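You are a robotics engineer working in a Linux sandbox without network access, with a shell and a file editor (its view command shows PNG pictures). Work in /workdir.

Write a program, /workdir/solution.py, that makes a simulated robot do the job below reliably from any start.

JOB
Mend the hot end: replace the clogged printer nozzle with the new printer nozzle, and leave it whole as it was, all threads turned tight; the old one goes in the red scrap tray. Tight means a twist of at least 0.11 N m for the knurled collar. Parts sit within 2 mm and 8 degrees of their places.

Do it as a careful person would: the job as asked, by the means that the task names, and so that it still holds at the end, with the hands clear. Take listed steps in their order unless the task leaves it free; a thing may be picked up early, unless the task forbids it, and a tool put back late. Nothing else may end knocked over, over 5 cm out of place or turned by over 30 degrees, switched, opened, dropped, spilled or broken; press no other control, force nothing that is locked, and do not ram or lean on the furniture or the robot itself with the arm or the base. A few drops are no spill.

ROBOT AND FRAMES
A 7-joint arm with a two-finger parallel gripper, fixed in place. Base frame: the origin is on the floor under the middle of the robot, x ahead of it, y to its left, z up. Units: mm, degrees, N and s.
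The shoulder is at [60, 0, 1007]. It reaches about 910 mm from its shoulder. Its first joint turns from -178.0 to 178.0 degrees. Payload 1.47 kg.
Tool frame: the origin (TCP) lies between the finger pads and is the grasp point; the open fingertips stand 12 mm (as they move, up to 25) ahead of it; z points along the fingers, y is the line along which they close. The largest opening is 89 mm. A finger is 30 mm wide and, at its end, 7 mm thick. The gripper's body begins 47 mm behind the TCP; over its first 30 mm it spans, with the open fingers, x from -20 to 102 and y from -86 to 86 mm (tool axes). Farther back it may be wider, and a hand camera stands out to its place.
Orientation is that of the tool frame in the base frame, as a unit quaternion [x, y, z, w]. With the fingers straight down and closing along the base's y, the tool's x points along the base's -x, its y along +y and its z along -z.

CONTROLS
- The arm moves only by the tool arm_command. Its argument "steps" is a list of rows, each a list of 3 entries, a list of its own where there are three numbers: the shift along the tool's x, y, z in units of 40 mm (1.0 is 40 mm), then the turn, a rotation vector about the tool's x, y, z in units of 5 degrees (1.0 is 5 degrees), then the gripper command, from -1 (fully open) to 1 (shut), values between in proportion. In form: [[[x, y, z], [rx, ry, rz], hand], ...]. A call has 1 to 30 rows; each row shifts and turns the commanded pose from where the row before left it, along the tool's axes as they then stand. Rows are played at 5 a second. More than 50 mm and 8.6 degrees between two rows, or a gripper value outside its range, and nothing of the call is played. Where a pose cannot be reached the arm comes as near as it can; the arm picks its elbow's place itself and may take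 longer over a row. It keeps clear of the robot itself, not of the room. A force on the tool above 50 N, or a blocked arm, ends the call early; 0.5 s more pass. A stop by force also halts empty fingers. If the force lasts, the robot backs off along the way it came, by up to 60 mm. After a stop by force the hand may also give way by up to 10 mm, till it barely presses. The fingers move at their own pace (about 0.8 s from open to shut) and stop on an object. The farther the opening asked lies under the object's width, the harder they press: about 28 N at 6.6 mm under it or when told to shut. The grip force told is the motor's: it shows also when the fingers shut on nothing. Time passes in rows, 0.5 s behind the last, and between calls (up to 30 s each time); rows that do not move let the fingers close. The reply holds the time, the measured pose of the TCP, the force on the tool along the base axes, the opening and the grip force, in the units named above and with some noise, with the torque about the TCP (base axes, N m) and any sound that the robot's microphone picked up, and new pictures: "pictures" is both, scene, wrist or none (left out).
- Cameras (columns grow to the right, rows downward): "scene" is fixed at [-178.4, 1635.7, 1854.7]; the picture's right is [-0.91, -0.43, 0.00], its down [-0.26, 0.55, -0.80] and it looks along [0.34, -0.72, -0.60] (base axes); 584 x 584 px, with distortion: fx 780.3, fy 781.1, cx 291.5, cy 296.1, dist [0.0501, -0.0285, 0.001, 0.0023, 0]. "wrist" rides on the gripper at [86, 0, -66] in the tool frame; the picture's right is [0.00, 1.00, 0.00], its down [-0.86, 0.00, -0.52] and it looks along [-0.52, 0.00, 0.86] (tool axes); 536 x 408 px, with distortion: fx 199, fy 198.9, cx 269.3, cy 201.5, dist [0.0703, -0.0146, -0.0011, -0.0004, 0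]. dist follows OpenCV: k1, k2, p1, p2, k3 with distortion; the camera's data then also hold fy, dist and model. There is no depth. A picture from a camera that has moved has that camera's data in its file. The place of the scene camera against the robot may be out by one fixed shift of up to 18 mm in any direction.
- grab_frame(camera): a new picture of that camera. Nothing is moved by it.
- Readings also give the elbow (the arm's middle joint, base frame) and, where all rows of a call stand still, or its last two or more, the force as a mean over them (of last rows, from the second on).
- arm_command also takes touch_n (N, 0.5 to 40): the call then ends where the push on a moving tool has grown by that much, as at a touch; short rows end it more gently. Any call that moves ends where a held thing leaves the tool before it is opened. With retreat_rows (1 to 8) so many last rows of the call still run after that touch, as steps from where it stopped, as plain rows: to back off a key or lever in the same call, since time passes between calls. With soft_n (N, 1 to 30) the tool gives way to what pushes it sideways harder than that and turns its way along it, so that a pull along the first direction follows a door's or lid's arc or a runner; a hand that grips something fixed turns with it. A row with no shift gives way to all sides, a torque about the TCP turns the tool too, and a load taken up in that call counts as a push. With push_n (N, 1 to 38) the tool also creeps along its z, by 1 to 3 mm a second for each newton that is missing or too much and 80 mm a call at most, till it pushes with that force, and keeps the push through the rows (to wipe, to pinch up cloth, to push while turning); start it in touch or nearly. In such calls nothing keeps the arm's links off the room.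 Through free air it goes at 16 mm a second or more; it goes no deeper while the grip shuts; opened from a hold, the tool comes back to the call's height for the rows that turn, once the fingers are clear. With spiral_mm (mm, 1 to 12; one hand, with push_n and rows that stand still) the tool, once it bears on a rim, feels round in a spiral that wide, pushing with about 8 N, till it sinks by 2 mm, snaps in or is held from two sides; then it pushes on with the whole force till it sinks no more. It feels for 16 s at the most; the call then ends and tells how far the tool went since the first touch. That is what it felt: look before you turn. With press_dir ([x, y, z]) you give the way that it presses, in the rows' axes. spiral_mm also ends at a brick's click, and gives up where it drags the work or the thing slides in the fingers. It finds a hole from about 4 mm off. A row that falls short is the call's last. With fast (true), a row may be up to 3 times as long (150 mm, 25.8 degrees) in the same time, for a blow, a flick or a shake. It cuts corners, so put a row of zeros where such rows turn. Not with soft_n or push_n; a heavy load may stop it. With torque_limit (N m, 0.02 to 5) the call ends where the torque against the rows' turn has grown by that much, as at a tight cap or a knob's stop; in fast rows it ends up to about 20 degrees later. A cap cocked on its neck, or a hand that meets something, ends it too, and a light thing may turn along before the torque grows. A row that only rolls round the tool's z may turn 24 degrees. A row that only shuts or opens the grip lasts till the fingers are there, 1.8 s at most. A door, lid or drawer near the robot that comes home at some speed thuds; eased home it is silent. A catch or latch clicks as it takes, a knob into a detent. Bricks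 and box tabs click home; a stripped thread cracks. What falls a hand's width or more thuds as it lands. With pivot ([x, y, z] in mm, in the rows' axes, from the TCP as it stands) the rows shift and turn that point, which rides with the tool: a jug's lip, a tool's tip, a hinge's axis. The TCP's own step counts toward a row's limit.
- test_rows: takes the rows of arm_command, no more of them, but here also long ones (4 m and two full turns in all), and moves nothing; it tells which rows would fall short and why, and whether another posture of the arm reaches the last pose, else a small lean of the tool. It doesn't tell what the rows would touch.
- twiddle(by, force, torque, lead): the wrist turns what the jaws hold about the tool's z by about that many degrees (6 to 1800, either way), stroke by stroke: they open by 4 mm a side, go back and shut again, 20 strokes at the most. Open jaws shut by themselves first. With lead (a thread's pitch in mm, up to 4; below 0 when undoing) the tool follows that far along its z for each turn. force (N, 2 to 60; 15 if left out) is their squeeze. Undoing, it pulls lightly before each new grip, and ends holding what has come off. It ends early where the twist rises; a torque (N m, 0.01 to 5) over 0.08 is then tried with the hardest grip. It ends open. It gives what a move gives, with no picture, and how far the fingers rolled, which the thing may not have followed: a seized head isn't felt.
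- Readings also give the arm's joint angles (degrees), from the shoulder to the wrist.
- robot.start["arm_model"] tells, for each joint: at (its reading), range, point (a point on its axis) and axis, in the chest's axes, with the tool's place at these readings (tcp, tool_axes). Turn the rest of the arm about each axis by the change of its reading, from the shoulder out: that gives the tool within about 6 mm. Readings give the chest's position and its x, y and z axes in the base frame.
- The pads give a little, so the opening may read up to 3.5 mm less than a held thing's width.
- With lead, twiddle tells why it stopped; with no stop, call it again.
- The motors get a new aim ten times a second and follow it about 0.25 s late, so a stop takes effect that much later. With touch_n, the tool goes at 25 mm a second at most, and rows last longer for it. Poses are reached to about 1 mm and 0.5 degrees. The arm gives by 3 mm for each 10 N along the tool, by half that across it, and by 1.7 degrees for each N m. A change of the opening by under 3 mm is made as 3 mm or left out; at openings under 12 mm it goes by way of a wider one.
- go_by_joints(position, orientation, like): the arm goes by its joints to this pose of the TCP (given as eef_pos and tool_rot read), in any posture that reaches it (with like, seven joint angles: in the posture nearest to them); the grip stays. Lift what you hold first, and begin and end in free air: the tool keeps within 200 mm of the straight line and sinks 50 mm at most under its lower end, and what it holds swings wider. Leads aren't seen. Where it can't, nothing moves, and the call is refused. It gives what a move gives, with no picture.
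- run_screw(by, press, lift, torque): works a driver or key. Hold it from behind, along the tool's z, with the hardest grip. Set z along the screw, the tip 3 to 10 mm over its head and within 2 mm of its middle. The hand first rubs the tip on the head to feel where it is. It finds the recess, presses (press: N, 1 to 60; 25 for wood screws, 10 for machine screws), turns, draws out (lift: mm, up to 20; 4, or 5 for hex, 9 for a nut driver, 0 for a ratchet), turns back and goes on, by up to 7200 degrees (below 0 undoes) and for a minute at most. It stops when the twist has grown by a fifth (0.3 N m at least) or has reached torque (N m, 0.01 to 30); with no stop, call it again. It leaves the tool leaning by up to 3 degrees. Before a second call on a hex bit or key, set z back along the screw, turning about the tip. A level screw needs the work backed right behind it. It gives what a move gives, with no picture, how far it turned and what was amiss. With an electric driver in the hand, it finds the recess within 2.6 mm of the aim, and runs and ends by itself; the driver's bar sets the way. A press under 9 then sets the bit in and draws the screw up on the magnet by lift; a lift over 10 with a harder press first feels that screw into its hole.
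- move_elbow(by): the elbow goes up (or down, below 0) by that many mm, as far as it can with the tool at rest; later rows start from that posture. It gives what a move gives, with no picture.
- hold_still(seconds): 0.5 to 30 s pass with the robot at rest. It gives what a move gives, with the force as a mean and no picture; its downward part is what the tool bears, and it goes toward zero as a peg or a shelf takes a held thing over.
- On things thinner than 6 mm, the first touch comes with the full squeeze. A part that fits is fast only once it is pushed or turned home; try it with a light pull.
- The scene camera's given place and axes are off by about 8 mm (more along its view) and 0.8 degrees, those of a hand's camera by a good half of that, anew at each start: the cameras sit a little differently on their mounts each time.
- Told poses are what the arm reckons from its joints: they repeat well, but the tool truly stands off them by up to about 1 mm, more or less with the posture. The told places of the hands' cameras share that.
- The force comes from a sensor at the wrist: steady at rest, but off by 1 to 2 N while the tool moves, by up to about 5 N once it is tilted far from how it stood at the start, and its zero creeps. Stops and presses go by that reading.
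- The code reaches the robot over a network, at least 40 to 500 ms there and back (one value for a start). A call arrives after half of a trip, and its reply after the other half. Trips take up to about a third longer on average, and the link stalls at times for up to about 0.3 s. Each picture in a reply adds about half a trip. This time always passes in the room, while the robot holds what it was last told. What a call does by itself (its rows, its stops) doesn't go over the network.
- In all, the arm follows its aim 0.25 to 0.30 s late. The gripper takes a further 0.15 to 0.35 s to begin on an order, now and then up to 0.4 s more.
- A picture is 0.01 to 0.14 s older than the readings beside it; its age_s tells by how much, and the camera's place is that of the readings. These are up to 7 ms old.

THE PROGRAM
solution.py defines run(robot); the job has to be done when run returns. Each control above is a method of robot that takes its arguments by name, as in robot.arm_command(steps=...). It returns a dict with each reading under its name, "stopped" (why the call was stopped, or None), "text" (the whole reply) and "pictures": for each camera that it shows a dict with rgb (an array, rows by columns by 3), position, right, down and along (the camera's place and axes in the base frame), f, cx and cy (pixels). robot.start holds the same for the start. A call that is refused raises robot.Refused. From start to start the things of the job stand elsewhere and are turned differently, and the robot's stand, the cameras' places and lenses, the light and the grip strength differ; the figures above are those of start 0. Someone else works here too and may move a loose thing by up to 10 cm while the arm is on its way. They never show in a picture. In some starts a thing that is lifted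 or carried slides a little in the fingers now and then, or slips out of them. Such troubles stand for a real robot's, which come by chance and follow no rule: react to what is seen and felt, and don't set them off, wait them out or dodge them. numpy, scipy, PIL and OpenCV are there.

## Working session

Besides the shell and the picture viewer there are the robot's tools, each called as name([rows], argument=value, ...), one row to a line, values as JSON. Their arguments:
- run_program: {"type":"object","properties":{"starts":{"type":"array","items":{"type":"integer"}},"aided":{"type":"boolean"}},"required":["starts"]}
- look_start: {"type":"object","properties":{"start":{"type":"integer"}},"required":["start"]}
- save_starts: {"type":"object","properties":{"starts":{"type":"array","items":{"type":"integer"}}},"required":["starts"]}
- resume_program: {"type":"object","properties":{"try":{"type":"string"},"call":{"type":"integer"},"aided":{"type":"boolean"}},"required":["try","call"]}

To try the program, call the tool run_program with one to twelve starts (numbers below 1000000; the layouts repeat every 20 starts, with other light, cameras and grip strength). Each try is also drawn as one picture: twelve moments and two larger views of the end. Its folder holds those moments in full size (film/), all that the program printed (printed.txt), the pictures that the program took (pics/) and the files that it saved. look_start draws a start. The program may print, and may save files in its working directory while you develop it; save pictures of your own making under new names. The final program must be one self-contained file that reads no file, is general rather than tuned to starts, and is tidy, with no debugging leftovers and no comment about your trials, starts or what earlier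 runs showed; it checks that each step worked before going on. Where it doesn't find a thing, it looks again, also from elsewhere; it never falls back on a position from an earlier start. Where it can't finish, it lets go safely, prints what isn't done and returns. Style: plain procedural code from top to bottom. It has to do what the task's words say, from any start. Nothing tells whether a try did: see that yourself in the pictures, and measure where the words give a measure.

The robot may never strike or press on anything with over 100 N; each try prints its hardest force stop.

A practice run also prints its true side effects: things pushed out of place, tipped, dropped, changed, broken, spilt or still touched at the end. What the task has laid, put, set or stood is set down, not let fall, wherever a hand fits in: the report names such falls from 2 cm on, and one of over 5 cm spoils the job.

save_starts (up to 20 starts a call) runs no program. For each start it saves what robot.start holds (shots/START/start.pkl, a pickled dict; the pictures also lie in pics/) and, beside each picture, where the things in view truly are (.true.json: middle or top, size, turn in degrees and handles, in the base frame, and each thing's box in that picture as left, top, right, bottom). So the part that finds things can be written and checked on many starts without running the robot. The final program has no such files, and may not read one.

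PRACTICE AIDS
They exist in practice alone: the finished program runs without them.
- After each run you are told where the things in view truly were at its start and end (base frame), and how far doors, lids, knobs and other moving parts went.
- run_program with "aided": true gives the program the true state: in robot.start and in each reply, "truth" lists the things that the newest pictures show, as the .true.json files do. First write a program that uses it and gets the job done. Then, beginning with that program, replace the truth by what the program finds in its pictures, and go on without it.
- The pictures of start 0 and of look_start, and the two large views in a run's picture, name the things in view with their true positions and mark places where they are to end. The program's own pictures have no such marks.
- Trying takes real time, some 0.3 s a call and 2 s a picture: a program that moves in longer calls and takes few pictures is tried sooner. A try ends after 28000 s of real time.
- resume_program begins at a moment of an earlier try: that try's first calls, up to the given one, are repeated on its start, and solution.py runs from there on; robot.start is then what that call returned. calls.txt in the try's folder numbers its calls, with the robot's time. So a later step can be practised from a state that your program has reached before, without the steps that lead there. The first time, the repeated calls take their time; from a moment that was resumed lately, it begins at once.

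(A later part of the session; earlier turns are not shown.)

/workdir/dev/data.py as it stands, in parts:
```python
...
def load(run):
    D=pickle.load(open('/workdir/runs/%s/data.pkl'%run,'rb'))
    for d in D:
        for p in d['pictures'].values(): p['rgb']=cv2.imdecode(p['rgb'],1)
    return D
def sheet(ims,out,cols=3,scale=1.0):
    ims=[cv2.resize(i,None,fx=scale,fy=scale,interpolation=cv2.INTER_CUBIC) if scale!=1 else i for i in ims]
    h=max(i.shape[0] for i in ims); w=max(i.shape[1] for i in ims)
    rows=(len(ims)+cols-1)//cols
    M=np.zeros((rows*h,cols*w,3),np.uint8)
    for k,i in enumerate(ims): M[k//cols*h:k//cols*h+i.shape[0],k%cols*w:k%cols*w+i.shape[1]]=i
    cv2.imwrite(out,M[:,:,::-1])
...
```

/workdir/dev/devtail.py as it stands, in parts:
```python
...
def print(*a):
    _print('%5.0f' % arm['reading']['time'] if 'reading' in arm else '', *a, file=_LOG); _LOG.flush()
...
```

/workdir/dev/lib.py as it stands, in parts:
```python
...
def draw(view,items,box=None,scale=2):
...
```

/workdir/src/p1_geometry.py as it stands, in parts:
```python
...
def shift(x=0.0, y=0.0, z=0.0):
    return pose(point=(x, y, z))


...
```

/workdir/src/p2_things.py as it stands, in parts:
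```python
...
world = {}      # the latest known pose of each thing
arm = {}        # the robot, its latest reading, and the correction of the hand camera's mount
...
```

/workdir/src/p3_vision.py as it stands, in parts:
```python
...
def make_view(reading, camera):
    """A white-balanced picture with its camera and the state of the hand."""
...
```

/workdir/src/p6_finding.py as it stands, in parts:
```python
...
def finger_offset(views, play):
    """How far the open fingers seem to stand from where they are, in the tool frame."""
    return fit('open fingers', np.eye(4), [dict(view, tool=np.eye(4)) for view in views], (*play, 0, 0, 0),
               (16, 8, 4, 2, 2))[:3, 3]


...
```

```bash
cd /workdir; cat src/p4_space.py src/p5_motion.py src/p6_finding.py
```

```text
# ---------------------------------------------------------------- room to move

# The leaflets stand behind the hot end; the hand keeps out of this box (the hot end's frame).
LEAFLETS = block((-450, 700), (119, 400), (0, 270))


def bench():
    return world['mount'][2, 3]


def hand_balls(gap):
    """Points and balls (x, y, z, radius) that fill the hand and the wrist, in the tool frame."""
    y, z = gap / 2, fingertip(gap)
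    balls = [(x, y + out, z - back, 0) for x in (-15, -5, 5, 15)
             for out, back in ((0, 0), (7.5, 0), (0, 10), (7.5, 10), (0, 20), (11, 20), (0, 34), (11, 34))]
    balls += [(0, y + 12, z - 52, 20), (0, y / 2 + 38, -58, 24), (0, 25, -90, 42), (86, 30, -67, 19)]
    balls += [(x, -y, z, radius) for x, y, z, radius in balls]
    return np.array(balls + [(86, 0, -67, 19), (60, 0, -100, 28), (0, 0, -150, 50), (0, 0, -200, 52), (0, 0, -250, 58)])


def thing_balls(name, place):
    points = apply(place, corners(name)[::3])
    return np.c_[points, np.zeros(len(points))]


def obstacles(ignore):
    """Boxes round the known things, as (frame, solid); the tray counts by its floor and walls."""
    boxes = [(world['mount'], LEAFLETS)]
    for name, place in world.items():
        if name not in ignore:
            solids = TRAY_WALLS if name == 'tray' else [solid for _, layer in SHAPES[name] for solid in layer]
            boxes += [(place, solid) for solid in solids]
    return boxes


def clearance(places, balls, ignore=(), with_bench=True):
    """For each of a stack of poses, how far balls that ride with it stay from everything."""
    points = apply(places, balls[:, :3])
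    room = points[..., 2] - bench() if with_bench else np.full(points.shape[:-1], np.inf)
    for frame, solid in obstacles(ignore):
        local = apply(inverse(frame), points)
        outside = np.maximum(solid.min(0) - local, local - solid.max(0))
        room = np.minimum(room, length(np.maximum(outside, 0)) + np.minimum(outside.max(-1), 0))
    return np.min(room - balls[:, 3], axis=-1)


def heading_of(tools):
    return bearing(tools[..., :3, 1]) - 90


def posture(tools):
    """The distance from shoulder to wrist, the wrist's bend and its roll, with the elbow up."""
    along = tools[..., :3, 2]
    wrist = tools[..., :3, 3] - 247 * along - arm['shoulder']
    ahead = np.sum(wrist * along, -1)
    stretch = np.hypot(ahead, length(wrist - ahead[..., None] * along) - 76)
    crook = np.arccos(np.clip((stretch ** 2 + 351 ** 2 - 298 ** 2) / (2 * stretch * 351), -1, 1))
    slope = (np.arcsin(unit(wrist)[..., 2]) - crook - np.radians(13))[..., None]
    forearm = unit(wrist * (1, 1, 0)) * np.cos(slope) + UP * np.sin(slope)
    roll = -np.arctan2(np.sum(forearm * tools[..., :3, 1], -1), np.sum(forearm * tools[..., :3, 0], -1))
    return stretch, angle(forearm, along), np.degrees(roll)


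def strain(tools):
    """How awkward each of a stack of tool poses is for the arm; infinite where it can't take it."""
    stretch, bend, roll = posture(tools)
    lean = 180 - tilt(tools)
    swing = wrap(bearing(tools[..., :3, 3] - arm['shoulder']) - heading_of(tools) - 180)
    cost = (0.04 * lean + 0.004 * np.abs(wrap(heading_of(tools) - arm['heading']))
            + 0.05 * np.maximum(stretch - 605, 0) + 0.05 * np.maximum(300 - stretch, 0)
            + 0.05 * np.maximum(20 - bend, 0) + 0.04 * np.maximum(np.abs(swing) - 115, 0))
    possible = ((stretch < 636) & (stretch > 230) & (bend < 150) & (lean < 66) & (np.abs(swing) < 155)
                & ((np.abs(roll) < 155) | (bend < 15)))
    return np.where(possible, cost, np.inf)


def pose_costs(tools, balls, ignore, least=1.5, ample=8.0):
    """The strain of tool poses plus a charge for tight room; infinite where the room is too small."""
    costs = strain(tools)
    usable = np.isfinite(costs)
    room = clearance(tools[usable], balls, ignore)
    costs[usable] += np.where(room < least, np.inf, 2.5 * np.maximum(1 - room / ample, 0))
    return costs


def free_spot(name):
    """A free place on the bench before the hot end, for a part to stand on."""
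    spots = np.array([world['mount'] @ shift(x, y) for x in range(-220, 221, 10) for y in range(-150, 1, 10)])
    room = clearance(spots, np.array([[0, 0, 5, 0.0]]), {name}, with_bench=False)
    local = apply(inverse(world['mount']), spots[:, :3, 3])
    reach = length((spots[:, :3, 3] - arm['shoulder'])[:, :2])
    costs = (length(local) - 0.3 * local[:, 1] + 8 * np.maximum(75 - room, 0)
             + 3 * np.maximum(np.abs(reach - 510) - 110, 0))
    return spots[np.argmin(costs)]


# ---------------------------------------------------------------- moving

def note(reading):
    arm['reading'], arm['tool'] = reading, tool_pose(reading)
    return reading


def force():
    return np.array(arm['reading'].get('mean force') or arm['reading']['ft_force'], float)


def holding():
    return arm['held'] is not None and arm['reading']['grasp_force'] > 1.5 and (
        arm['reading']['finger_gap'] > 0.7 * arm['held'][2])


def check_hold():
    """Raise if the part in the hand has been lost."""
    if arm['held'] and not holding():
        name, in_hand, _ = arm['held']
        arm['held'] = None
        world[name] = arm['tool'] @ in_hand
        world[name][2, 3] = bench()
        raise RuntimeError(f'the {name} slipped out of the fingers')


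def line(start, goal, step, spin=None):
    """Poses from start to goal, turning about the vertical by spin degrees (the short way if left out)."""
    if spin is None:
        spin = wrap(heading_of(goal) - heading_of(start))
    swing = Rotation.from_matrix(goal[:3, :3] @ (turn(z=spin) @ start)[:3, :3].T).as_rotvec(degrees=True)
    way = goal[:3, 3] - start[:3, 3]
    count = int(max(length(way) / step, (abs(spin) + length(swing)) / 8)) + 1
    return [pose((turn(*swing * share) @ turn(z=spin * share) @ start)[:3, :3], start[:3, 3] + share * way)
            for share in np.arange(1, count + 1) / count]


def rows_through(poses):
    steps = inverse(np.array([arm['tool'], *poses[:-1]])) @ np.array(poses)
    turns = Rotation.from_matrix(steps[:, :3, :3]).as_rotvec(degrees=True)
    return [[(step[:3, 3] / 40).tolist(), (by / 5).tolist(), arm['grip']] for step, by in zip(steps, turns)]


def drive(poses, **options):
    """Take the tool through poses and let it settle. Returns why it stopped early, or None."""
    rows = rows_through(poses + poses[-1:] * 2)
    heard = ''
    for first in range(0, len(rows), 30):
        reading = note(arm['robot'].arm_command(steps=rows[first:first + 30], **options))
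        heard += reading['text']
        if reading['stopped']:
            break
    arm['heard'] = heard
    check_hold()
    return reading['stopped']


def move(goal, step=20.0, within=0.5, **options):
    """Move in a straight line and trim the end. Returns False if the tool met something on the way."""
    for _ in range(4):
        stopped = drive(line(arm['tool'], goal, step), **options)
        if stopped and 'left the tool' not in stopped:
            return False
        miss = inverse(goal) @ arm['tool']
        if length(miss[:3, 3]) < within:
            break
    if length(miss[:3, 3]) > max(within, 3) or tilt(miss) > 3:
        raise RuntimeError('the arm did not get to where it was sent')
    return True


def raised(matrix, by):
    return shift(z=by) @ matrix


def set_gap(gap):
    arm['grip'] = float(np.clip(1 - 2 * gap / 89, -1, 1))
    note(arm['robot'].arm_command(steps=[[[0, 0, 0], [0, 0, 0], arm['grip']]]))


def routes(goal):
    """Ways to a goal: up, across and down, ever higher; then the same with the turn made in the open."""
    start = arm['tool']
    roll = arm['reading']['joint angles'][6] + wrap(
        bearing(goal[:3, 3] - arm['shoulder']) - bearing(start[:3, 3] - arm['shoulder']))
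    short = wrap(heading_of(goal) - heading_of(start))
    spins = sorted((short, short - np.copysign(360, short)), key=lambda spin: abs(roll - spin))
    lowest = max(start[2, 3], goal[2, 3])
    front = apply(world['mount'], (0, -130, 0))
    for spin in spins:
        for in_the_open in (False, True):
            for height in np.arange(lowest, max(lowest + 1, bench() + 350), 20):
                a, d = raised(start, height - start[2, 3]), raised(goal, height - goal[2, 3])
                b, c = (pose(end[:3, :3], (*front[:2], height)) for end in (a, d))
                across = line(a, b, 25) + line(b, c, 25, spin) + line(c, d, 25) if in_the_open else line(a, d, 25, spin)
                yield line(start, a, 20) + [a], [a] + across, [d] + line(d, goal, 20), spin


def reachable(poses):
    """Ask the robot whether it can follow a path."""
    reply = arm['robot'].test_rows(steps=rows_through(poses[::-1 - len(poses) // 30][::-1]))
    print('TEST', reply)
    return True


def travel(goal, within=2.0):
    """Take the hand, and what it holds, to a goal in free air, clear of everything known."""
    balls, ignore = hand_balls(arm['reading']['finger_gap']), ()
    if arm['held']:
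        balls, ignore = np.vstack([balls, thing_balls(*arm['held'][:2])]), {arm['held'][0]}
    margin = min(12.0, clearance(np.array([raised(arm['tool'], 20), goal]), balls, ignore).min() - 0.5)
    for rise, across, descent, _ in routes(goal):
        path = np.array(across)
        if clearance(path, balls, ignore).min() >= margin and posture(path)[0].max() < 642 and (
                reachable(rise + across + descent)):
            stopped = drive(rise + across + descent)
            if stopped and 'left the tool' in stopped:
                return travel(goal, within)
            if stopped:
                raise RuntimeError(f'the arm was stopped: {stopped}')
            if length((arm['tool'] - goal)[:3, 3]) > within:
                move(goal, within=within)
            return
    raise RuntimeError('there is no free way for the hand')


def lower(depth, push):
    """Go straight down by depth at most, until the push grows by so many newtons. Returns the depth left."""
    goal = raised(arm['tool'], -depth)
    for _ in range(3):
        stopped = drive(line(arm['tool'], goal, 2.0), touch_n=push)
        if not stopped or 'left the tool' not in stopped:
            break
    return arm['tool'][2, 3] - goal[2, 3]


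def snap(camera='wrist'):
    """A picture with the arm at rest."""
    return make_view(note(arm['robot'].arm_command(steps=[[[0, 0, 0], [0, 0, 0], arm['grip']]], pictures=camera)), camera)


# ---------------------------------------------------------------- finding things

def search_hot_end(start):
    """The hot end's rough pose, from the first pictures or else from a sweep round the robot."""
    area = (shift(*arm['shoulder'][:2], USUAL_BENCH_HEIGHT), (-850, 850), (-850, 850))
    views = [make_view(start, camera) for camera in start['pictures']]
    first = bearing(arm['tool'][:3, 3] - arm['shoulder'])
    for swing in (40, 0, -40, -80, -120, -60, 0, 60, 120, None):
        found = sorted((entry for view in views for entry in candidates('hot end', [view], area, 10)),
                       key=lambda entry: -entry[0])
        if found and found[0][0] > 0.55:
            place = found[0][1]
            return place if apply(inverse(place), arm['shoulder'])[1] < 0 else place @ turn(z=180)
        if swing is None:
            raise RuntimeError('the hot end is not to be seen')
        side = np.clip(first + swing, -150, 150)
        point = arm['shoulder'] + apply(turn(z=side), (400, 0, 90))
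        goal = shift(*point) @ pointing_down(side + 90)
        roll = arm['reading']['joint angles'][6] + wrap(side - bearing(arm['tool'][:3, 3] - arm['shoulder']))
        drive(line(arm['tool'], goal, 25, roll - 90))
        move(goal, within=3)
        views = [snap('wrist'), snap('scene')]


def look_at(point, distance, side=None):
    """A picture of a point from about that far ahead of the TCP, if possible from a given side."""
    offset = shift(0.4 * (distance + 66) - 86, 0, -distance)
    tools = np.array([shift(*point) @ pointing_down(heading, lean) @ offset
                      for heading in arm['heading'] + np.arange(0, 360, 15) for lean in (-25, 0, 20, 40)])
    costs = pose_costs(tools, hand_balls(arm['reading']['finger_gap']), (), least=8, ample=25)
    if side is not None:
        costs += 0.12 * angle((tools @ arm['mount'])[:, :3, 3] - point, side)
    if not np.isfinite(costs.min()):
        raise RuntimeError('the camera can not get there')
    travel(tools[np.argmin(costs)], within=5)
    return snap()


def finger_offset(views, play):
    """How far the open fingers seem to stand from where they are, in the tool frame."""
    return fit('open fingers', np.eye(4), [dict(view, tool=np.eye(4)) for view in views], (*play, 0, 0, 0),
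               (16, 8, 4, 2, 2))[:3, 3]


def find_hot_end():
    """Measure the hot end's pose, and the hand camera's mount with it, from several sides."""
    set_gap(89)
    world.clear()
    place = world['mount'] = search_hot_end(arm['robot'].start)
    side = bearing(place[:3, 3] - arm['shoulder'])
    arm['heading'] = min(bearing(place[:3, 0]) + np.array([0, 180]), key=lambda h: abs(wrap(side - h - 180)))
    travel(place @ shift(0, -90, 320) @ turn(z=arm['heading'] - bearing(place[:3, 0])) @ pointing_down(0), within=5)
    views = [snap()]
    arm['mount'] = shift(*-finger_offset(views, (6, 6, 10))) @ arm['mount']
    found = candidates('hot end', views, (place, (-120, 120), (-120, 120)), 3)
    if not found or found[0][0] < 0.5:
        raise RuntimeError('the hot end is not where it seemed to be')
    place = found[0][1] if angle(found[0][1][:3, 0], place[:3, 0]) < 90 else found[0][1] @ turn(z=180)
    place = world['mount'] = fit('hot end', place, views, (20, 20, 30, 0, 0, 10))
    middle_heading = side + 180
    for swing, back, height in ((wrap(arm['heading'] - middle_heading), 30, 200), (100, 15, 135), (0, 15, 135),
                                (-100, 15, 135), (wrap(arm['heading'] - middle_heading), 0, 135)):
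        travel(shift(*apply(place, (0, -back, height))) @ pointing_down(middle_heading + swing), within=3)
        views.append(snap())
        place = world['mount'] = fit('hot end', place, views, (20, 20, 100, 0, 0, 10), (12, 6, 3, 2), calibrate=True)
    along = finger_offset(views, (0.5, 0.5, 10))[2]
    arm['mount'] = shift(z=-along) @ arm['mount']
    place = fit('hot end', raised(place, along), views, (2, 2, 2, 0, 0, 2), (2, 2))
    if min(support(view, 'hot end', place) for view in views[2:]) < 0.5:
        raise RuntimeError('the views of the hot end do not agree')
    world['mount'] = place
    arm['heading'] = min(bearing(place[:3, 0]) + np.array([0, 180]), key=lambda h: abs(wrap(arm['heading'] - h)))
    for name in ('duct', 'sock', 'collar', 'old nozzle'):
        world[name] = seat(name)
    arm['views'] = views[:1]


def seat(name):
    return raised(world['mount'], SEAT[name])


def work_area():
    return world['mount'], (-450, 470), (-250, 135)


def fits_in(name, place):
    """Whether a pose leaves a thing out of the other known things."""
    inner = shift(*middle(name)) @ np.diag([0.7, 0.7, 0.7, 1]) @ shift(*-middle(name))
    return clearance(place[None], thing_balls(name, inner), {name}, with_bench=False)[0] > -1


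def inspect(name, guess):
    """Look at a supposed part closely from two sides. Returns its pose, or None if it isn't there."""
    centre = apply(guess, middle(name))
    views = [look_at(centre, 100)]
    eye = unit(camera_pose(views[0])[:3, 3] - centre)
    axis = guess[:3, 2] * (1 if guess[:3, 2] @ world['mount'][:3, 1] < 0 else -1)
    sideways = np.cross(eye, UP) * (1 if np.cross(eye, UP) @ world['mount'][:3, 1] < 0 else -1)
    wanted = axis if abs(axis[2]) < 0.7 and abs(eye @ axis) < 0.35 else sideways
    views.append(look_at(centre, 100, unit(wanted) + UP))
    found = [(0, guess)]
    for level in (0, 4, 7):
        spot = shift(centre[0], centre[1], bench() + level)
        if not level or clearance(spot[None], np.zeros((1, 4)), {name}, with_bench=False)[0] < 0:
            found += candidates(name, views, (spot, (-60, 60), (-60, 60)), 2)[:6]
    places = [fit(name, place, views, (3, 3, 2, 4, 4, 8), (4, 2, 2)) for _, place in found]
    scores = [agreement(views, name, place) * fits_in(name, place) for place in places]
    print('inspect', name, np.round(scores, 2), [round(tilt(p)) for p in places])
    return places[np.argmax(scores)] if max(scores) > 0.6 else None


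def lookouts(name):
    """Pictures in which to seek a thing: of where it was last, then of the whole work area."""
    if name in world:
        yield look_at(world[name][:3, 3], 170)
    else:
        yield from list(arm['views'])
    for x, y in ((0, -70), (-240, -40), (240, -40), (-120, 50), (120, 50), (-330, -120), (-330, 50), (330, -120)):
        try:
            arm['views'].append(look_at(apply(world['mount'], (x, y, 0)), 240))
        except RuntimeError:
            continue
        yield arm['views'][-1]


def locate(name):
    """Find a part wherever it stands or lies, and note its pose."""
    set_gap(89)
    refuted = []
    for view in lookouts(name):
        for score, place in [entry for entry in candidates(name, [view], work_area()) if fits_in(name, entry[1])][:6]:
            centre = apply(place, middle(name))
            if score > 0.5 and all(length(centre - other) > 25 for other in refuted):
                world[name] = place
                place = inspect(name, place)
                if place is not None:
                    world[name] = place
                    return
                del world[name]
                refuted.append(centre)
    raise RuntimeError(f'the {name} is not to be seen')


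def locate_fixture(name, looks):
    """Find the tray or the stand in at most so many pictures. Returns whether it was found."""
    for _, view in zip(range(looks), lookouts(name)):
        found = candidates(name, [view], work_area(), 3)
        if found and found[0][0] > 0.55:
            world[name] = found[0][1]
            return True
    return False


def survey():
    if not locate_fixture('tray', 9):
        raise RuntimeError('the scrap tray is not to be seen')
    locate_fixture('stand', 3)
    locate('new nozzle')


def refit(name, view, least):
    """Bring a resting thing's pose up to date from one picture. Returns whether it is still there."""
    place = fit(name, slide(view, name, world[name], 8)[1], [view], (3, 3, 0.2, 0, 0, 6), (3, 2, 2))
    score = support(view, name, place)
    print('refit', name, round(score, 2), np.round((place - world[name])[:3, 3], 1))
    if score > least:
        world[name] = place
    return score > least
```

```bash
cd /workdir; cat src/p7_handling.py src/p8_job.py
```

```text
# ---------------------------------------------------------------- handling parts

# Ways to hold a part: the turn about its axis from closing along its y, its width there, the opening to
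# ask for, the stretch of its axis that the pads bear on, and how far past its middle the fingertips go.
HOLDS = {
    'duct': [(0, 48, 0, (27, 35), 11), (90, 77, 0, (0, 35), 6)],
    'sock': [(90, 36, 28, (0, 28), 2)],
    'collar': [(90, 28, 0, (0, 13), 3)],
    'old nozzle': [(90, 12, 0, (33, 46), 4)],
    'new nozzle': [(90, 12, 0, (33, 46), 4)],
}
FLANGE = np.array([(0, y, z) for y in (-5.5, 0, 5.5) for z in (29.5, 33)])


def grasps(name):
    """All grasps of a part as (cost, tool pose in the part's frame, width, opening, shut), the best first."""
    options = []
    for rank, (heading, width, shut, (low, high), usual) in enumerate(HOLDS[name]):
        tip = fingertip(width)
        contact = np.linspace((0, 0, low), (0, 0, high), 15)
        for lean in np.arange(-172.5, 181, 7.5):
            for across in (0, -5, 5, -10, 10):
                for deeper in (0, -3, 3, -6, 6):
                    tool = shift(z=(low + high) / 2) @ pointing_down(heading, lean) @ shift(across, 0, usual + deeper - tip)
                    local = apply(inverse(tool), np.vstack([contact, FLANGE]))
                    on_pad = (np.abs(local[:, 0]) <= 15) & (local[:, 2] <= tip)
                    grip = on_pad[:15].mean() * (high - low)
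                    if grip >= 6 and not ('nozzle' in name and on_pad[15:].any()):
                        cost = rank + 0.1 * abs(across) + 0.15 * abs(deeper) + 0.4 * max(10 - grip, 0)
                        options += [(cost + extra, tool, width, min(width + room, 89), shut)
                                    for room, extra in ((22, 0), (10, 1.0))]
    return sorted(options, key=lambda option: option[0])


def turns_of(name):
    """The turns about its axis that leave a part looking the same."""
    return np.array([turn(z=by) for by in range(0, 360, 180 if name == 'duct' else 15)])


def lying_at(name, spot, leans):
    """Poses in which a part rests on a spot at one of the given tilts, at any heading."""
    poses = []
    for lean in leans:
        rest = turn(x=lean) @ shift(*-middle(name))
        rest = raised(rest, -apply(rest, corners(name))[:, 2].min())
        poses += [spot @ turn(z=heading) @ rest for heading in range(0, 360, 15)]
    return np.array(poses)


def plan(name, goals):
    """The best way to take a part from where it is to one of some poses, or None.

    A plan holds the grasp, the turn of the part that goes with it, the openings and the goal.
    """
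    place = world[name]
    if name != 'duct':
        level = np.cross(UP, place[:3, 2]) if 10 < tilt(place) < 170 else world['mount'][:3, 0]
        place = place @ turn(z=bearing(level @ place[:3, :3]))
    variants = place @ turns_of(name)
    best = {'cost': np.inf}
    for cost, tool, width, opening, shut in grasps(name):
        if cost >= best['cost']:
            break
        if cost + strain(variants @ tool).min() + strain(goals @ tool).min() >= best['cost']:
            continue
        balls = np.vstack([hand_balls(opening), hand_balls(width)])
        picks = pose_costs(variants @ tool, balls, {name}, ample=4)
        if cost + picks.min() < best['cost']:
            puts = pose_costs(goals @ tool, balls, {name}, ample=4)
            if cost + picks.min() + puts.min() < best['cost']:
                best = {'cost': cost + picks.min() + puts.min(), 'grasp': tool, 'width': width, 'opening': opening,
                        'shut': shut, 'from': variants[np.argmin(picks)], 'goal': goals[np.argmin(puts)]}
    print('plan', name, round(best['cost'], 2), *([np.round(tilt(best['from'] @ best['grasp'])), np.round(tilt(best['goal'] @ best['grasp'])), np.round(best['grasp'][:3, 3], 1), best['opening']] if 'grasp' in best else []))
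    return best if np.isfinite(best['cost']) else None


def height_over(name, tool, gap):
    """How far the hand has to rise for its fingertips to be well over a part."""
    tips = apply(tool, hand_balls(gap)[:, :3])[:, 2].min()
    return max(apply(world[name], corners(name))[:, 2].max() - tips, 0) + 15


def reach_round(name, way, check):
    """Put the open fingers round a part; with check, see on the way that it is still there."""
    world[name] = way['from']
    tool = world[name] @ way['grasp']
    rise = height_over(name, tool, way['opening'])
    travel(raised(tool, rise))
    set_gap(way['opening'])
    for height, least in ((0, 0.55), (0, 0.35)):
        if check and not refit(name, snap(), least):
            move(raised(tool, rise), within=3)
            raise RuntimeError(f'the {name} is not where it was')
        tool = world[name] @ way['grasp']
        move(raised(tool, max(arm['tool'][2, 3] - tool[2, 3], 0)), step=5, touch_n=6)
        if not move(tool, step=5, within=0.6, touch_n=6):
            move(raised(arm['tool'], rise), within=3)
            raise RuntimeError(f'the fingers met something beside the {name}')
        if not check:
            break


def note_grip(name, way):
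    """Check that the fingers have closed on the part, and note how it sits between them."""
    in_hand = inverse(arm['tool']) @ world[name]
    in_hand[1, 3] -= apply(in_hand, middle(name))[1]
    arm['held'] = (name, in_hand, way['width'])
    if not holding() or arm['reading']['finger_gap'] > way['width'] + 3:
        arm['held'] = None
        set_gap(way['opening'])
        raise RuntimeError(f'the fingers did not close on the {name}')


def take(name, way, check=True):
    reach_round(name, way, check)
    set_gap(way['shut'])
    note_grip(name, way)


def see_in_hand():
    """Measure how the part sits in the fingers now. Returns whether it could be made out."""
    name, in_hand, width = arm['held']
    view = snap()
    check_hold()
    place = fit(name, view['tool'] @ in_hand, [view], (1.5, 0.5, 1.5, 0.5, 3, 5), (8, 4, 2, 2), axes=view['tool'])
    score = support(view, name, place)
    d = inverse(view['tool']) @ place @ inverse(in_hand)
    print('in hand', name, round(score, 2), np.round(apply(d, apply(in_hand, middle(name))) - apply(in_hand, middle(name)), 1), np.round(Rotation.from_matrix(d[:3, :3]).as_rotvec(degrees=True), 1))
    if score > 0.4:
        arm['held'] = (name, inverse(view['tool']) @ place, width)
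    return score > 0.4


def tool_for(goal):
    """The tool pose that brings the held part to a goal."""
    name, in_hand, _ = arm['held']
    return goal @ inverse(in_hand)


def let_go(opening):
    """Open the fingers and draw them up off the part."""
    name, in_hand, _ = arm['held']
    world[name], arm['held'] = arm['tool'] @ in_hand, None
    set_gap(opening)
    move(raised(arm['tool'], height_over(name, arm['tool'], opening)), step=10, within=3)


def set_down(goal, opening):
    """Carry the held part to a resting pose and let go of it once it touches."""
    name = arm['held'][0]
    travel(raised(tool_for(goal), 15))
    if name != 'old nozzle':
        see_in_hand()
    move(raised(tool_for(goal), 8), within=1.5, touch_n=6)
    left = lower(16, 2.5)
    if left > 11:
        left = lower(left, 4)
    print('set down', name, round(left - 8, 1))
    let_go(opening)
    world[name] = goal


# ---------------------------------------------------------------- the job

def on_axis(name):
    """Whether a part stands on the hot end, wholly or partly home."""
    local = inverse(world['mount']) @ world[name]
    return length(local[:2, 3]) < 4 and tilt(local) < 8 and local[2, 3] > SEAT[name] - 3


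def seats(name):
    return seat(name) @ turns_of(name)


def twist_way():
    """The grasp of the collar along its axis."""
    way = {'grasp': shift(z=28.7) @ pointing_down(arm['heading'] - bearing(world['mount'][:3, 0])),
           'from': raised(world['mount'], world['collar'][2, 3] - bench()), 'opening': 42, 'width': 28}
    return way


def twist(by, **options):
    """Turn the collar until the hand stops by itself. Returns its reason."""
    for _ in range(4):
        reading = note(arm['robot'].twiddle(by=by, lead=np.sign(by) * 1.0, **options))
        print('twiddle', reading['eef_pos'], reading['text'].split('fingers rolled')[-1].replace('\n', ' '))
        if reading['stopped']:
            break
    arm['grip'] = 1.0 if reading['grasp_force'] > 5 else 1 - 2 * reading['finger_gap'] / 89
    return reading['stopped'] or ''


def lift_off(name):
    """Draw the held part up off the hot end."""
    for _ in range(12 if name == 'duct' else 0):
        drive([raised(arm['tool'], 2.5 + max(-force()[2], 0) * 0.3)])
        if 'pop' in arm['heard'] or arm['tool'][2, 3] > tool_for(seat(name))[2, 3] + 5:
            break
    top = 36 + 33 if 'nozzle' in name else 92
    if not move(raised(arm['tool'], bench() + top + 6 - (arm['tool'] @ arm['held'][1])[2, 3]), step=6, within=3):
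        raise RuntimeError(f'the {name} does not come off')


def take_off(name):
    """Take a part off the hot end and stand it on the bench."""
    goals = lying_at(name, free_spot(name), (0,))
    way = plan(name, goals)
    if name == 'collar':
        way.update(twist_way())
        reach_round(name, way, False)
        if 'come off' not in twist(-1440, force=30, torque=0.5):
            raise RuntimeError('the collar does not come off')
        arm['held'] = (name, inverse(way['grasp']), 28)
        goals = goals @ np.eye(4)
        way['goal'] = goals[np.argmin(pose_costs(goals @ way['grasp'], hand_balls(50), {name}))]
    else:
        take(name, way, check=False)
    lift_off(name)
    set_down(way['goal'], way['opening'])


def scrap():
    name = 'old nozzle'
    view = look_at(world['tray'][:3, 3], 170)
    if not refit('tray', view, 0.55):
        raise RuntimeError('the tray is not where it was')
    way = plan(name, lying_at(name, raised(world['tray'], 4), (0,)))
    take(name, way, check=False)
    lift_off(name)
    set_down(way['goal'], way['opening'])


def insert(name, way):
    """Lower the held part onto its seat as far as it goes with a light push, and let go of it."""
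    top = 66 if 'nozzle' in name else 89
    clear = top + 6 - SEAT[name]
    travel(raised(tool_for(way['goal']), clear))
    see_in_hand()
    move(raised(tool_for(way['goal']), clear), within=0.4)
    calm = force()
    left = lower(clear + 3, 8 if name == 'sock' else 4) - 3
    print('insert', name, round(left, 1), np.round(force() - calm, 1), np.round((arm['tool'] - tool_for(way['goal']))[:3, 3], 1))
    let_go(way['opening'])


def seen_height(name):
    """How far over its seat a part on the hot end stands, or None if it isn't seen there."""
    view = snap()
    guess = raised(world['mount'], world[name][2, 3] - bench())
    tries = [fit(name, start, [view], (0.3, 0.3, 5, 0, 0, 0), (6, 3, 2, 2)) for start in (guess, seat(name))]
    place = max(tries, key=lambda place: support(view, name, place))
    print('seen', name, round(support(view, name, place), 2), np.round((place - seat(name))[:3, 3], 1))
    world[name] = place
    return place[2, 3] - seat(name)[2, 3]


def press_duct():
    tool = shift(*seat('duct')[:3, 3]) @ pointing_down(arm['heading'])
    set_gap(21)
    move(raised(tool, 70))
    lower(14, 3)
    calm = force()
    inward = unit((arm['shoulder'] - tool[:3, 3]) * (1, 1, 0))
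    for _ in range(20):
        push = force() - calm
        drive([shift(*(push * (1, 1, 0) / 8 + 0.3 * inward - 1.5 * UP)) @ arm['tool']])
        print('press', np.round(force(), 1), np.round(arm['tool'][:3, 3] - tool[:3, 3], 1))
        if 'snap' in arm['heard'] or force()[2] > 38:
            break
    print('snap' in arm['heard'])
    move(raised(tool, 80), within=2)
    set_gap(70)


def put_on(name):
    way = plan(name, seats(name))
    take(name, way)
    insert(name, way)
    seen_height(name)
    if name == 'collar':
        reach_round(name, twist_way(), False)
        twist(1440, force=20, torque=0.18)
        move(raised(arm['tool'], 30), within=3)
        travel(shift(*seat(name)[:3, 3]) @ shift(z=58) @ pointing_down(arm['heading']))
        seen_height(name)
    if name == 'duct':
        press_duct()
        seen_height(name)


def run(robot):
    """Do the steps in turn."""
    model = robot.start['arm_model']
    note(robot.start)
    view = make_view(robot.start, 'wrist')
    arm.update(robot=robot, grip=-1.0, held=None, heading=0.0, mount=inverse(view['tool']) @ view['told'],
               shoulder=np.array(robot.start['chest position']) + model['point'][1])
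    find_hot_end()
    print('H', np.round(world['mount'][:3, 3], 1), bearing(world['mount'][:3, 0]))
    survey()
    for name in ('duct', 'sock', 'collar'):
        take_off(name)
    scrap()
    for name in ('new nozzle', 'collar', 'sock', 'duct'):
        put_on(name)
    move(raised(arm['tool'], 80), within=3)
```

```bash
cd /workdir; cat dev/lib.py dev/data.py; sed -i "s/    print('TEST', reply)/    if 'every row is in reach' not in reply['text']: print('TEST', reply['text'])/" src/p5_motion.py; cd dev; cat > u1.py <<'E'
from lib import *
from data import *
d=load('011_start8')
print(len(d), d[0].keys())
E
python3 u1.py
```

```text
import sys,glob,json,pickle,time
sys.path.insert(0,'/workdir/dev')
for _f in sorted(glob.glob('/workdir/src/p[1-9]*.py')): exec(compile(open(_f).read(),_f,'exec'))
from data import load,sheet,T,RUNS
np.set_printoptions(precision=2,suppress=True,linewidth=170)
def draw(view,items,box=None,scale=2):
    im=np.uint8(np.clip(view['rgb'],0,255)); im=cv2.resize(im,None,fx=scale,fy=scale,interpolation=cv2.INTER_CUBIC)
    for name,place in items:
        for c,p,n in outline(view,name,place):
            for q in project(view,apply(place,p)): cv2.circle(im,tuple(np.int32(np.rint((q+.5)*scale-.5)).tolist()),1 if scale>2 else 0,(0,255,0),-1)
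    if box is not None:
        c=(project(view,box[0])+.5)*scale; h=box[1]*scale
        im=cv2.getRectSubPix(im,(2*h,2*h),(float(round(c[0]))+.5,float(round(c[1]))+.5))
    return im
def trueH(d):
    t=T(d,'duct'); return shift(t['centre'][0],t['centre'][1],730)@turn(z=t['yaw'])
import pickle, cv2, numpy as np
def load(run):
    D=pickle.load(open('/workdir/runs/%s/data.pkl'%run,'rb'))
    for d in D:
        for p in d['pictures'].values(): p['rgb']=cv2.imdecode(p['rgb'],1)
    return D
def sheet(ims,out,cols=3,scale=1.0):
    ims=[cv2.resize(i,None,fx=scale,fy=scale,interpolation=cv2.INTER_CUBIC) if scale!=1 else i for i in ims]
    h=max(i.shape[0] for i in ims); w=max(i.shape[1] for i in ims)
    rows=(len(ims)+cols-1)//cols
    M=np.zeros((rows*h,cols*w,3),np.uint8)
    for k,i in enumerate(ims): M[k//cols*h:k//cols*h+i.shape[0],k%cols*w:k%cols*w+i.shape[1]]=i
    cv2.imwrite(out,M[:,:,::-1])
def proj0(p,P):
    X=(np.asarray(P,float)-p['position'])@np.array([p['right'],p['down'],p['along']]).T
    x,y=X[...,0]/X[...,2],X[...,1]/X[...,2]; k1,k2,p1,p2,k3=p['dist']; r2=x*x+y*y; g=1+r2*(k1+r2*(k2+r2*k3))
    return np.stack([p['f']*(x*g+2*p1*x*y+p2*(r2+2*x*x))+p['cx'],p['fy']*(y*g+p1*(r2+2*y*y)+2*p2*x*y)+p['cy']],-1)
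def T(d,n): return next((t for t in d['truth'] if n in t['name'] and 'centre' in t),None)
def crop(d,n,half=40,size=320,cam='wrist'):
    p=d['pictures'][cam]; t=T(d,n)
    if t is None: return np.zeros((size,size,3),np.uint8)
    u,v=proj0(p,t['centre']); s=size/2/half
    M=np.array([[s,0,size/2-s*u],[0,s,size/2-s*v]])
    im=cv2.warpAffine(p['rgb'],M,(size,size),flags=cv2.INTER_CUBIC)
    cv2.putText(im,'%s t%s'%(d['tag'],t['tilt']),(3,12),0,.45,(255,255,0),1)
    return im
RUNS=['009_start0','009_start4','010_start1','010_start2','010_start5','010_start7','010_start8','010_start9','010_start12','010_start14']
21 dict_keys(['stopped', 'time', 'eef_pos', 'tool_rot', 'ft_force', 'mean force', 'wrist_torque', 'finger_gap', 'grasp_force', 'joint angles', 'elbow', "joints allow a turn about the tool's z of", 'chest position', 'chest axes', 'truth', 'pictures', 'tag', 'world', 'mount', 'held', 'heading'])
```

```bash
cd /workdir/dev; cat > u1.py <<'E'
from lib import *
from data import *
D=load('011_start8')
ims=[]
for i in (0,6,7,8,9,10,17,18,20):
    d=D[i]; arm['mount']=d['mount']; world.clear(); world.update(d['world'])
    v=make_view(d,'wrist')
    items=[(k,p) for k,p in world.items() if k in('new nozzle','stand','tray')]
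    ims.append(draw(v,items,scale=1))
    print(i,d['tag'],{k:np.round(p[:3,3],1) for k,p in world.items() if k in('new nozzle','stand','tray','mount')}, d['mount'][:3,3])
print([ (t['name'],t.get('centre')) for t in D[0]['truth']])
print(D[0]["joints allow a turn about the tool's z of"])
sheet(ims,'m.png',3)
E
python3 u1.py
```

```text
0 find_hot_end<run {'mount': array([458.5, 393.2, 728.3])} [ 86.9  -0.7 -66.9]
6 look_at<lookouts {'mount': array([459.7, 400.6, 759.7])} [  88.43    1.16 -102.95]
7 look_at<lookouts {'mount': array([459.7, 400.6, 759.7])} [  88.43    1.16 -102.95]
8 look_at<lookouts {'mount': array([459.7, 400.6, 759.7])} [  88.43    1.16 -102.95]
9 look_at<inspect {'mount': array([459.7, 400.6, 759.7]), 'tray': array([502.4, 152.1, 759.7]), 'stand': array([468.8, 650.3, 759.6]), 'new nozzle': array([528.5, 642.4, 759.7])} [  88.43    1.16 -102.95]
10 look_at<inspect {'mount': array([459.7, 400.6, 759.7]), 'tray': array([502.4, 152.1, 759.7]), 'stand': array([468.8, 650.3, 759.6]), 'new nozzle': array([528.5, 642.4, 759.7])} [  88.43    1.16 -102.95]
17 look_at<inspect {'mount': array([459.7, 400.6, 759.7]), 'tray': array([502.4, 152.1, 759.7]), 'stand': array([468.8, 650.3, 759.6]), 'new nozzle': array([571.7, 617.4, 762.4])} [  88.43    1.16 -102.95]
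18 look_at<inspect {'mount': array([459.7, 400.6, 759.7]), 'tray': array([502.4, 152.1, 759.7]), 'stand': array([468.8, 650.3, 759.6]), 'new nozzle': array([571.7, 617.4, 762.4])} [  88.43    1.16 -102.95]
20 look_at<lookouts {'mount': array([459.7, 400.6, 759.7]), 'tray': array([502.4, 152.1, 759.7]), 'stand': array([468.8, 650.3, 759.6])} [  88.43    1.16 -102.95]
[('new printer nozzle', [530.0, 652.0, 756.0]), ('blue silicone sock', [460.0, 400.0, 791.0]), ('orange cooling duct', [460.0, 400.0, 798.0]), ('clogged printer nozzle', [460.0, 400.0, 793.0]), ('red scrap tray', None), ('nozzle stand', [470.0, 660.0, 748.0]), ('red scrap tray', [502.0, 152.0, 741.0]), ('hot end leaflet', [646.0, 629.0, 850.0]), ('control unit leaflet', [681.0, 215.0, 863.0])]
[210.0, -130.0]
```

View /workdir/dev/m.png

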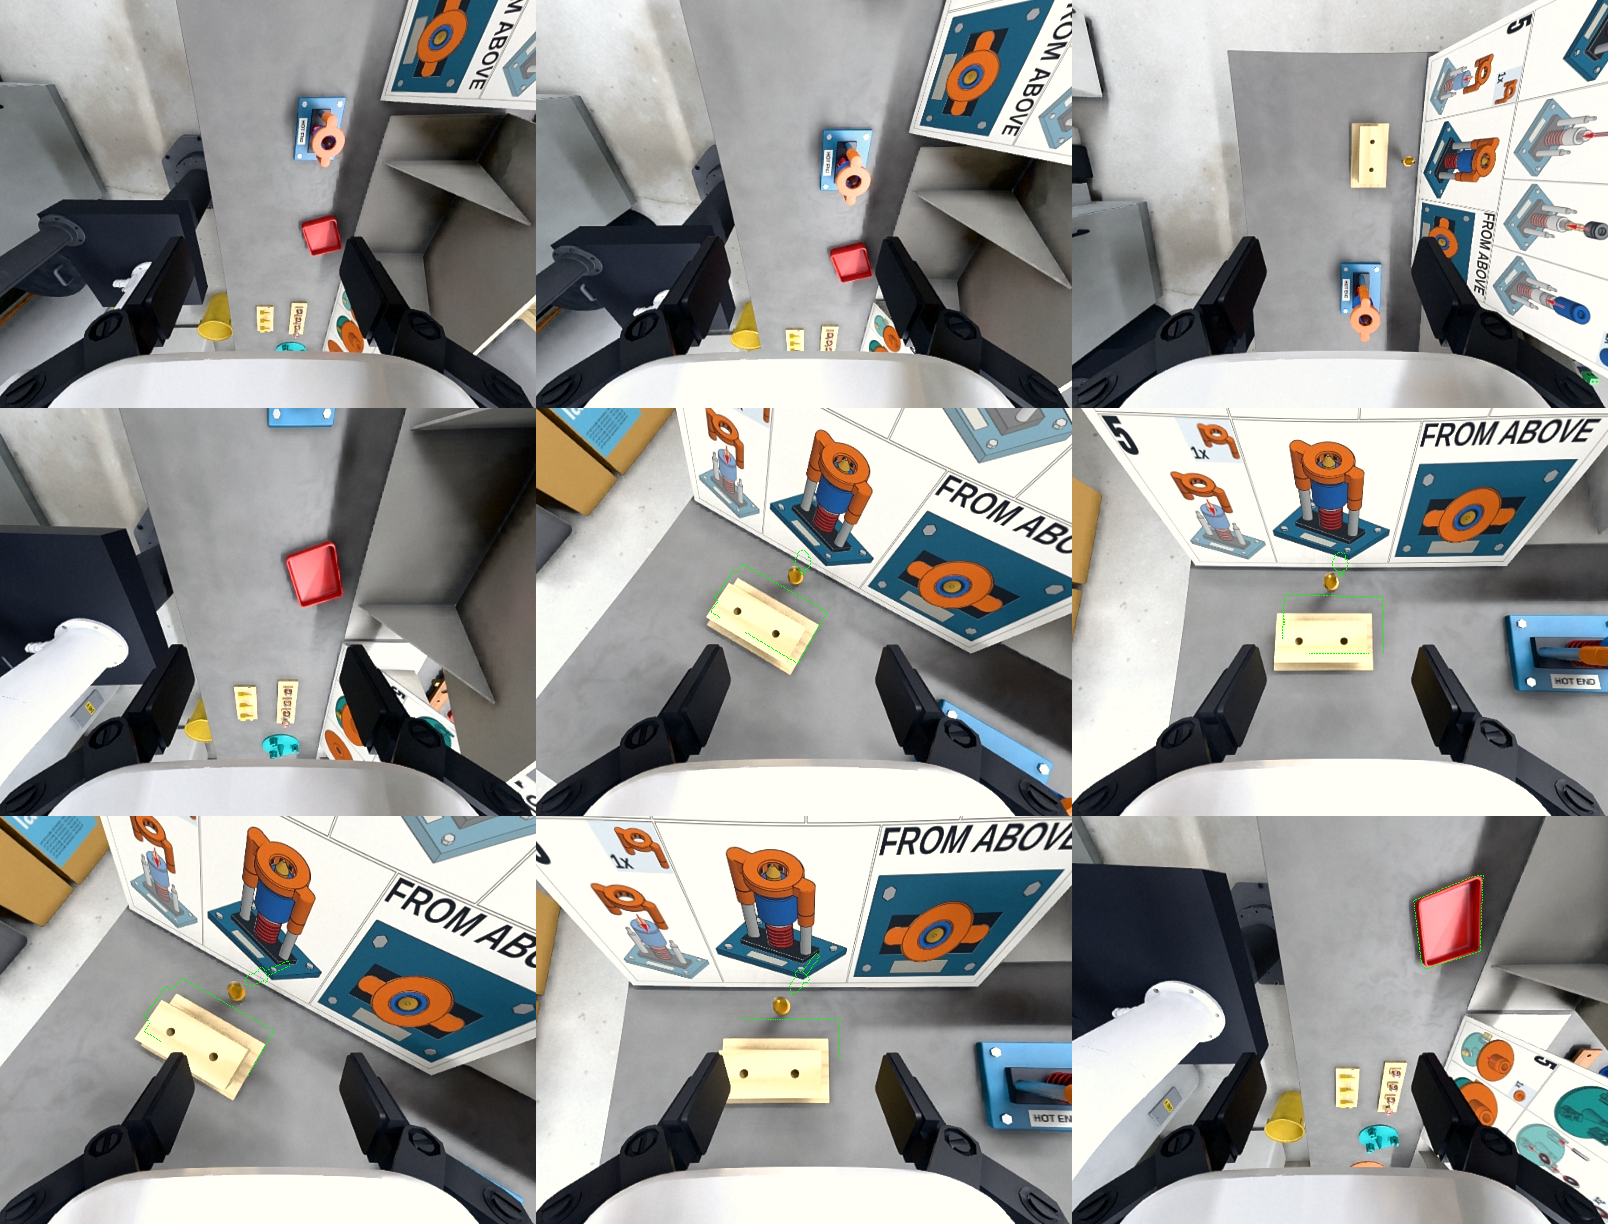

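```bash
cd /workdir/dev; cat > u2.py <<'E'
from lib import *
from data import *
D=load('011_start8')
for i in range(7):
    d=D[i]; print(i,d['tag'],np.round(d['world']['mount'][:3,3],1), d['mount'][:3,3], d['eef_pos'])
views=[make_view(d,'wrist') for d in D[:6]]
arm['mount']=D[0]['mount']
print('finger', finger_offset(views[:1],(6,6,10)))
for m in range(6):
    arm['mount']=D[m+1]['mount']
    print(m,'finger', finger_offset(views,(.5,.5,10)))
arm['mount']=D[0]['mount']
f=shift(*finger_offset(views[:1],(6,6,10)))
v=dict(views[0],tool=np.eye(4))
sheet([draw(v,[('open fingers',np.eye(4))]),draw(v,[('open fingers',f)])],'m.png',2)
E
python3 u2.py; cat t4.py | head -60
```

```text
0 find_hot_end<run [458.5 393.2 728.3] [ 86.9  -0.7 -66.9] [368.4, 393.2, 1048.4]
1 find_hot_end<run [455.7 405.5 738.6] [ 92.25  -0.94 -79.34] [426.0, 405.1, 938.9]
2 find_hot_end<run [456.8 405.1 737.8] [ 92.57  -1.21 -79.86] [441.8, 404.9, 872.9]
3 find_hot_end<run [459.3 400.9 735.7] [ 88.45   1.6  -78.34] [444.5, 401.5, 870.5]
4 find_hot_end<run [459.8 400.8 742.3] [ 88.53   0.89 -85.4 ] [444.6, 400.5, 877.2]
5 find_hot_end<run [459.7 400.6 749.2] [ 88.43   0.96 -92.33] [460.3, 400.2, 884.6]
6 look_at<lookouts [459.7 400.6 759.7] [  88.43    1.16 -102.95] [389.1, 436.2, 999.1]
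finger [-5.35  0.24 12.44]
0 finger [ 3.55 -2.53 -5.13]
1 finger [ 3.74 -2.4  -5.79]
2 finger [-0.29  0.1  -4.23]
3 finger [ -0.35   0.16 -11.43]
4 finger [ -0.45   0.09 -18.38]
5 finger [ 0.02 -0.06  0.18]
from lib import *
D=load('010_start8')
for d in D[:16]+D[39:46]:
    v=make_view(d,'wrist'); r=inverse(v['tool'])@v['told']
    e=v['told'][:3,3]-apply(v['tool'],[86,0,-66.5])
    print(d['tag'],v['tool'][:3,3],'hd %.0f'%bearing(-v['tool'][:3,0]),r[:3,3],e,Rotation.from_matrix(r[:3,:3]).as_rotvec(degrees=True), d['tool_rot'])
```

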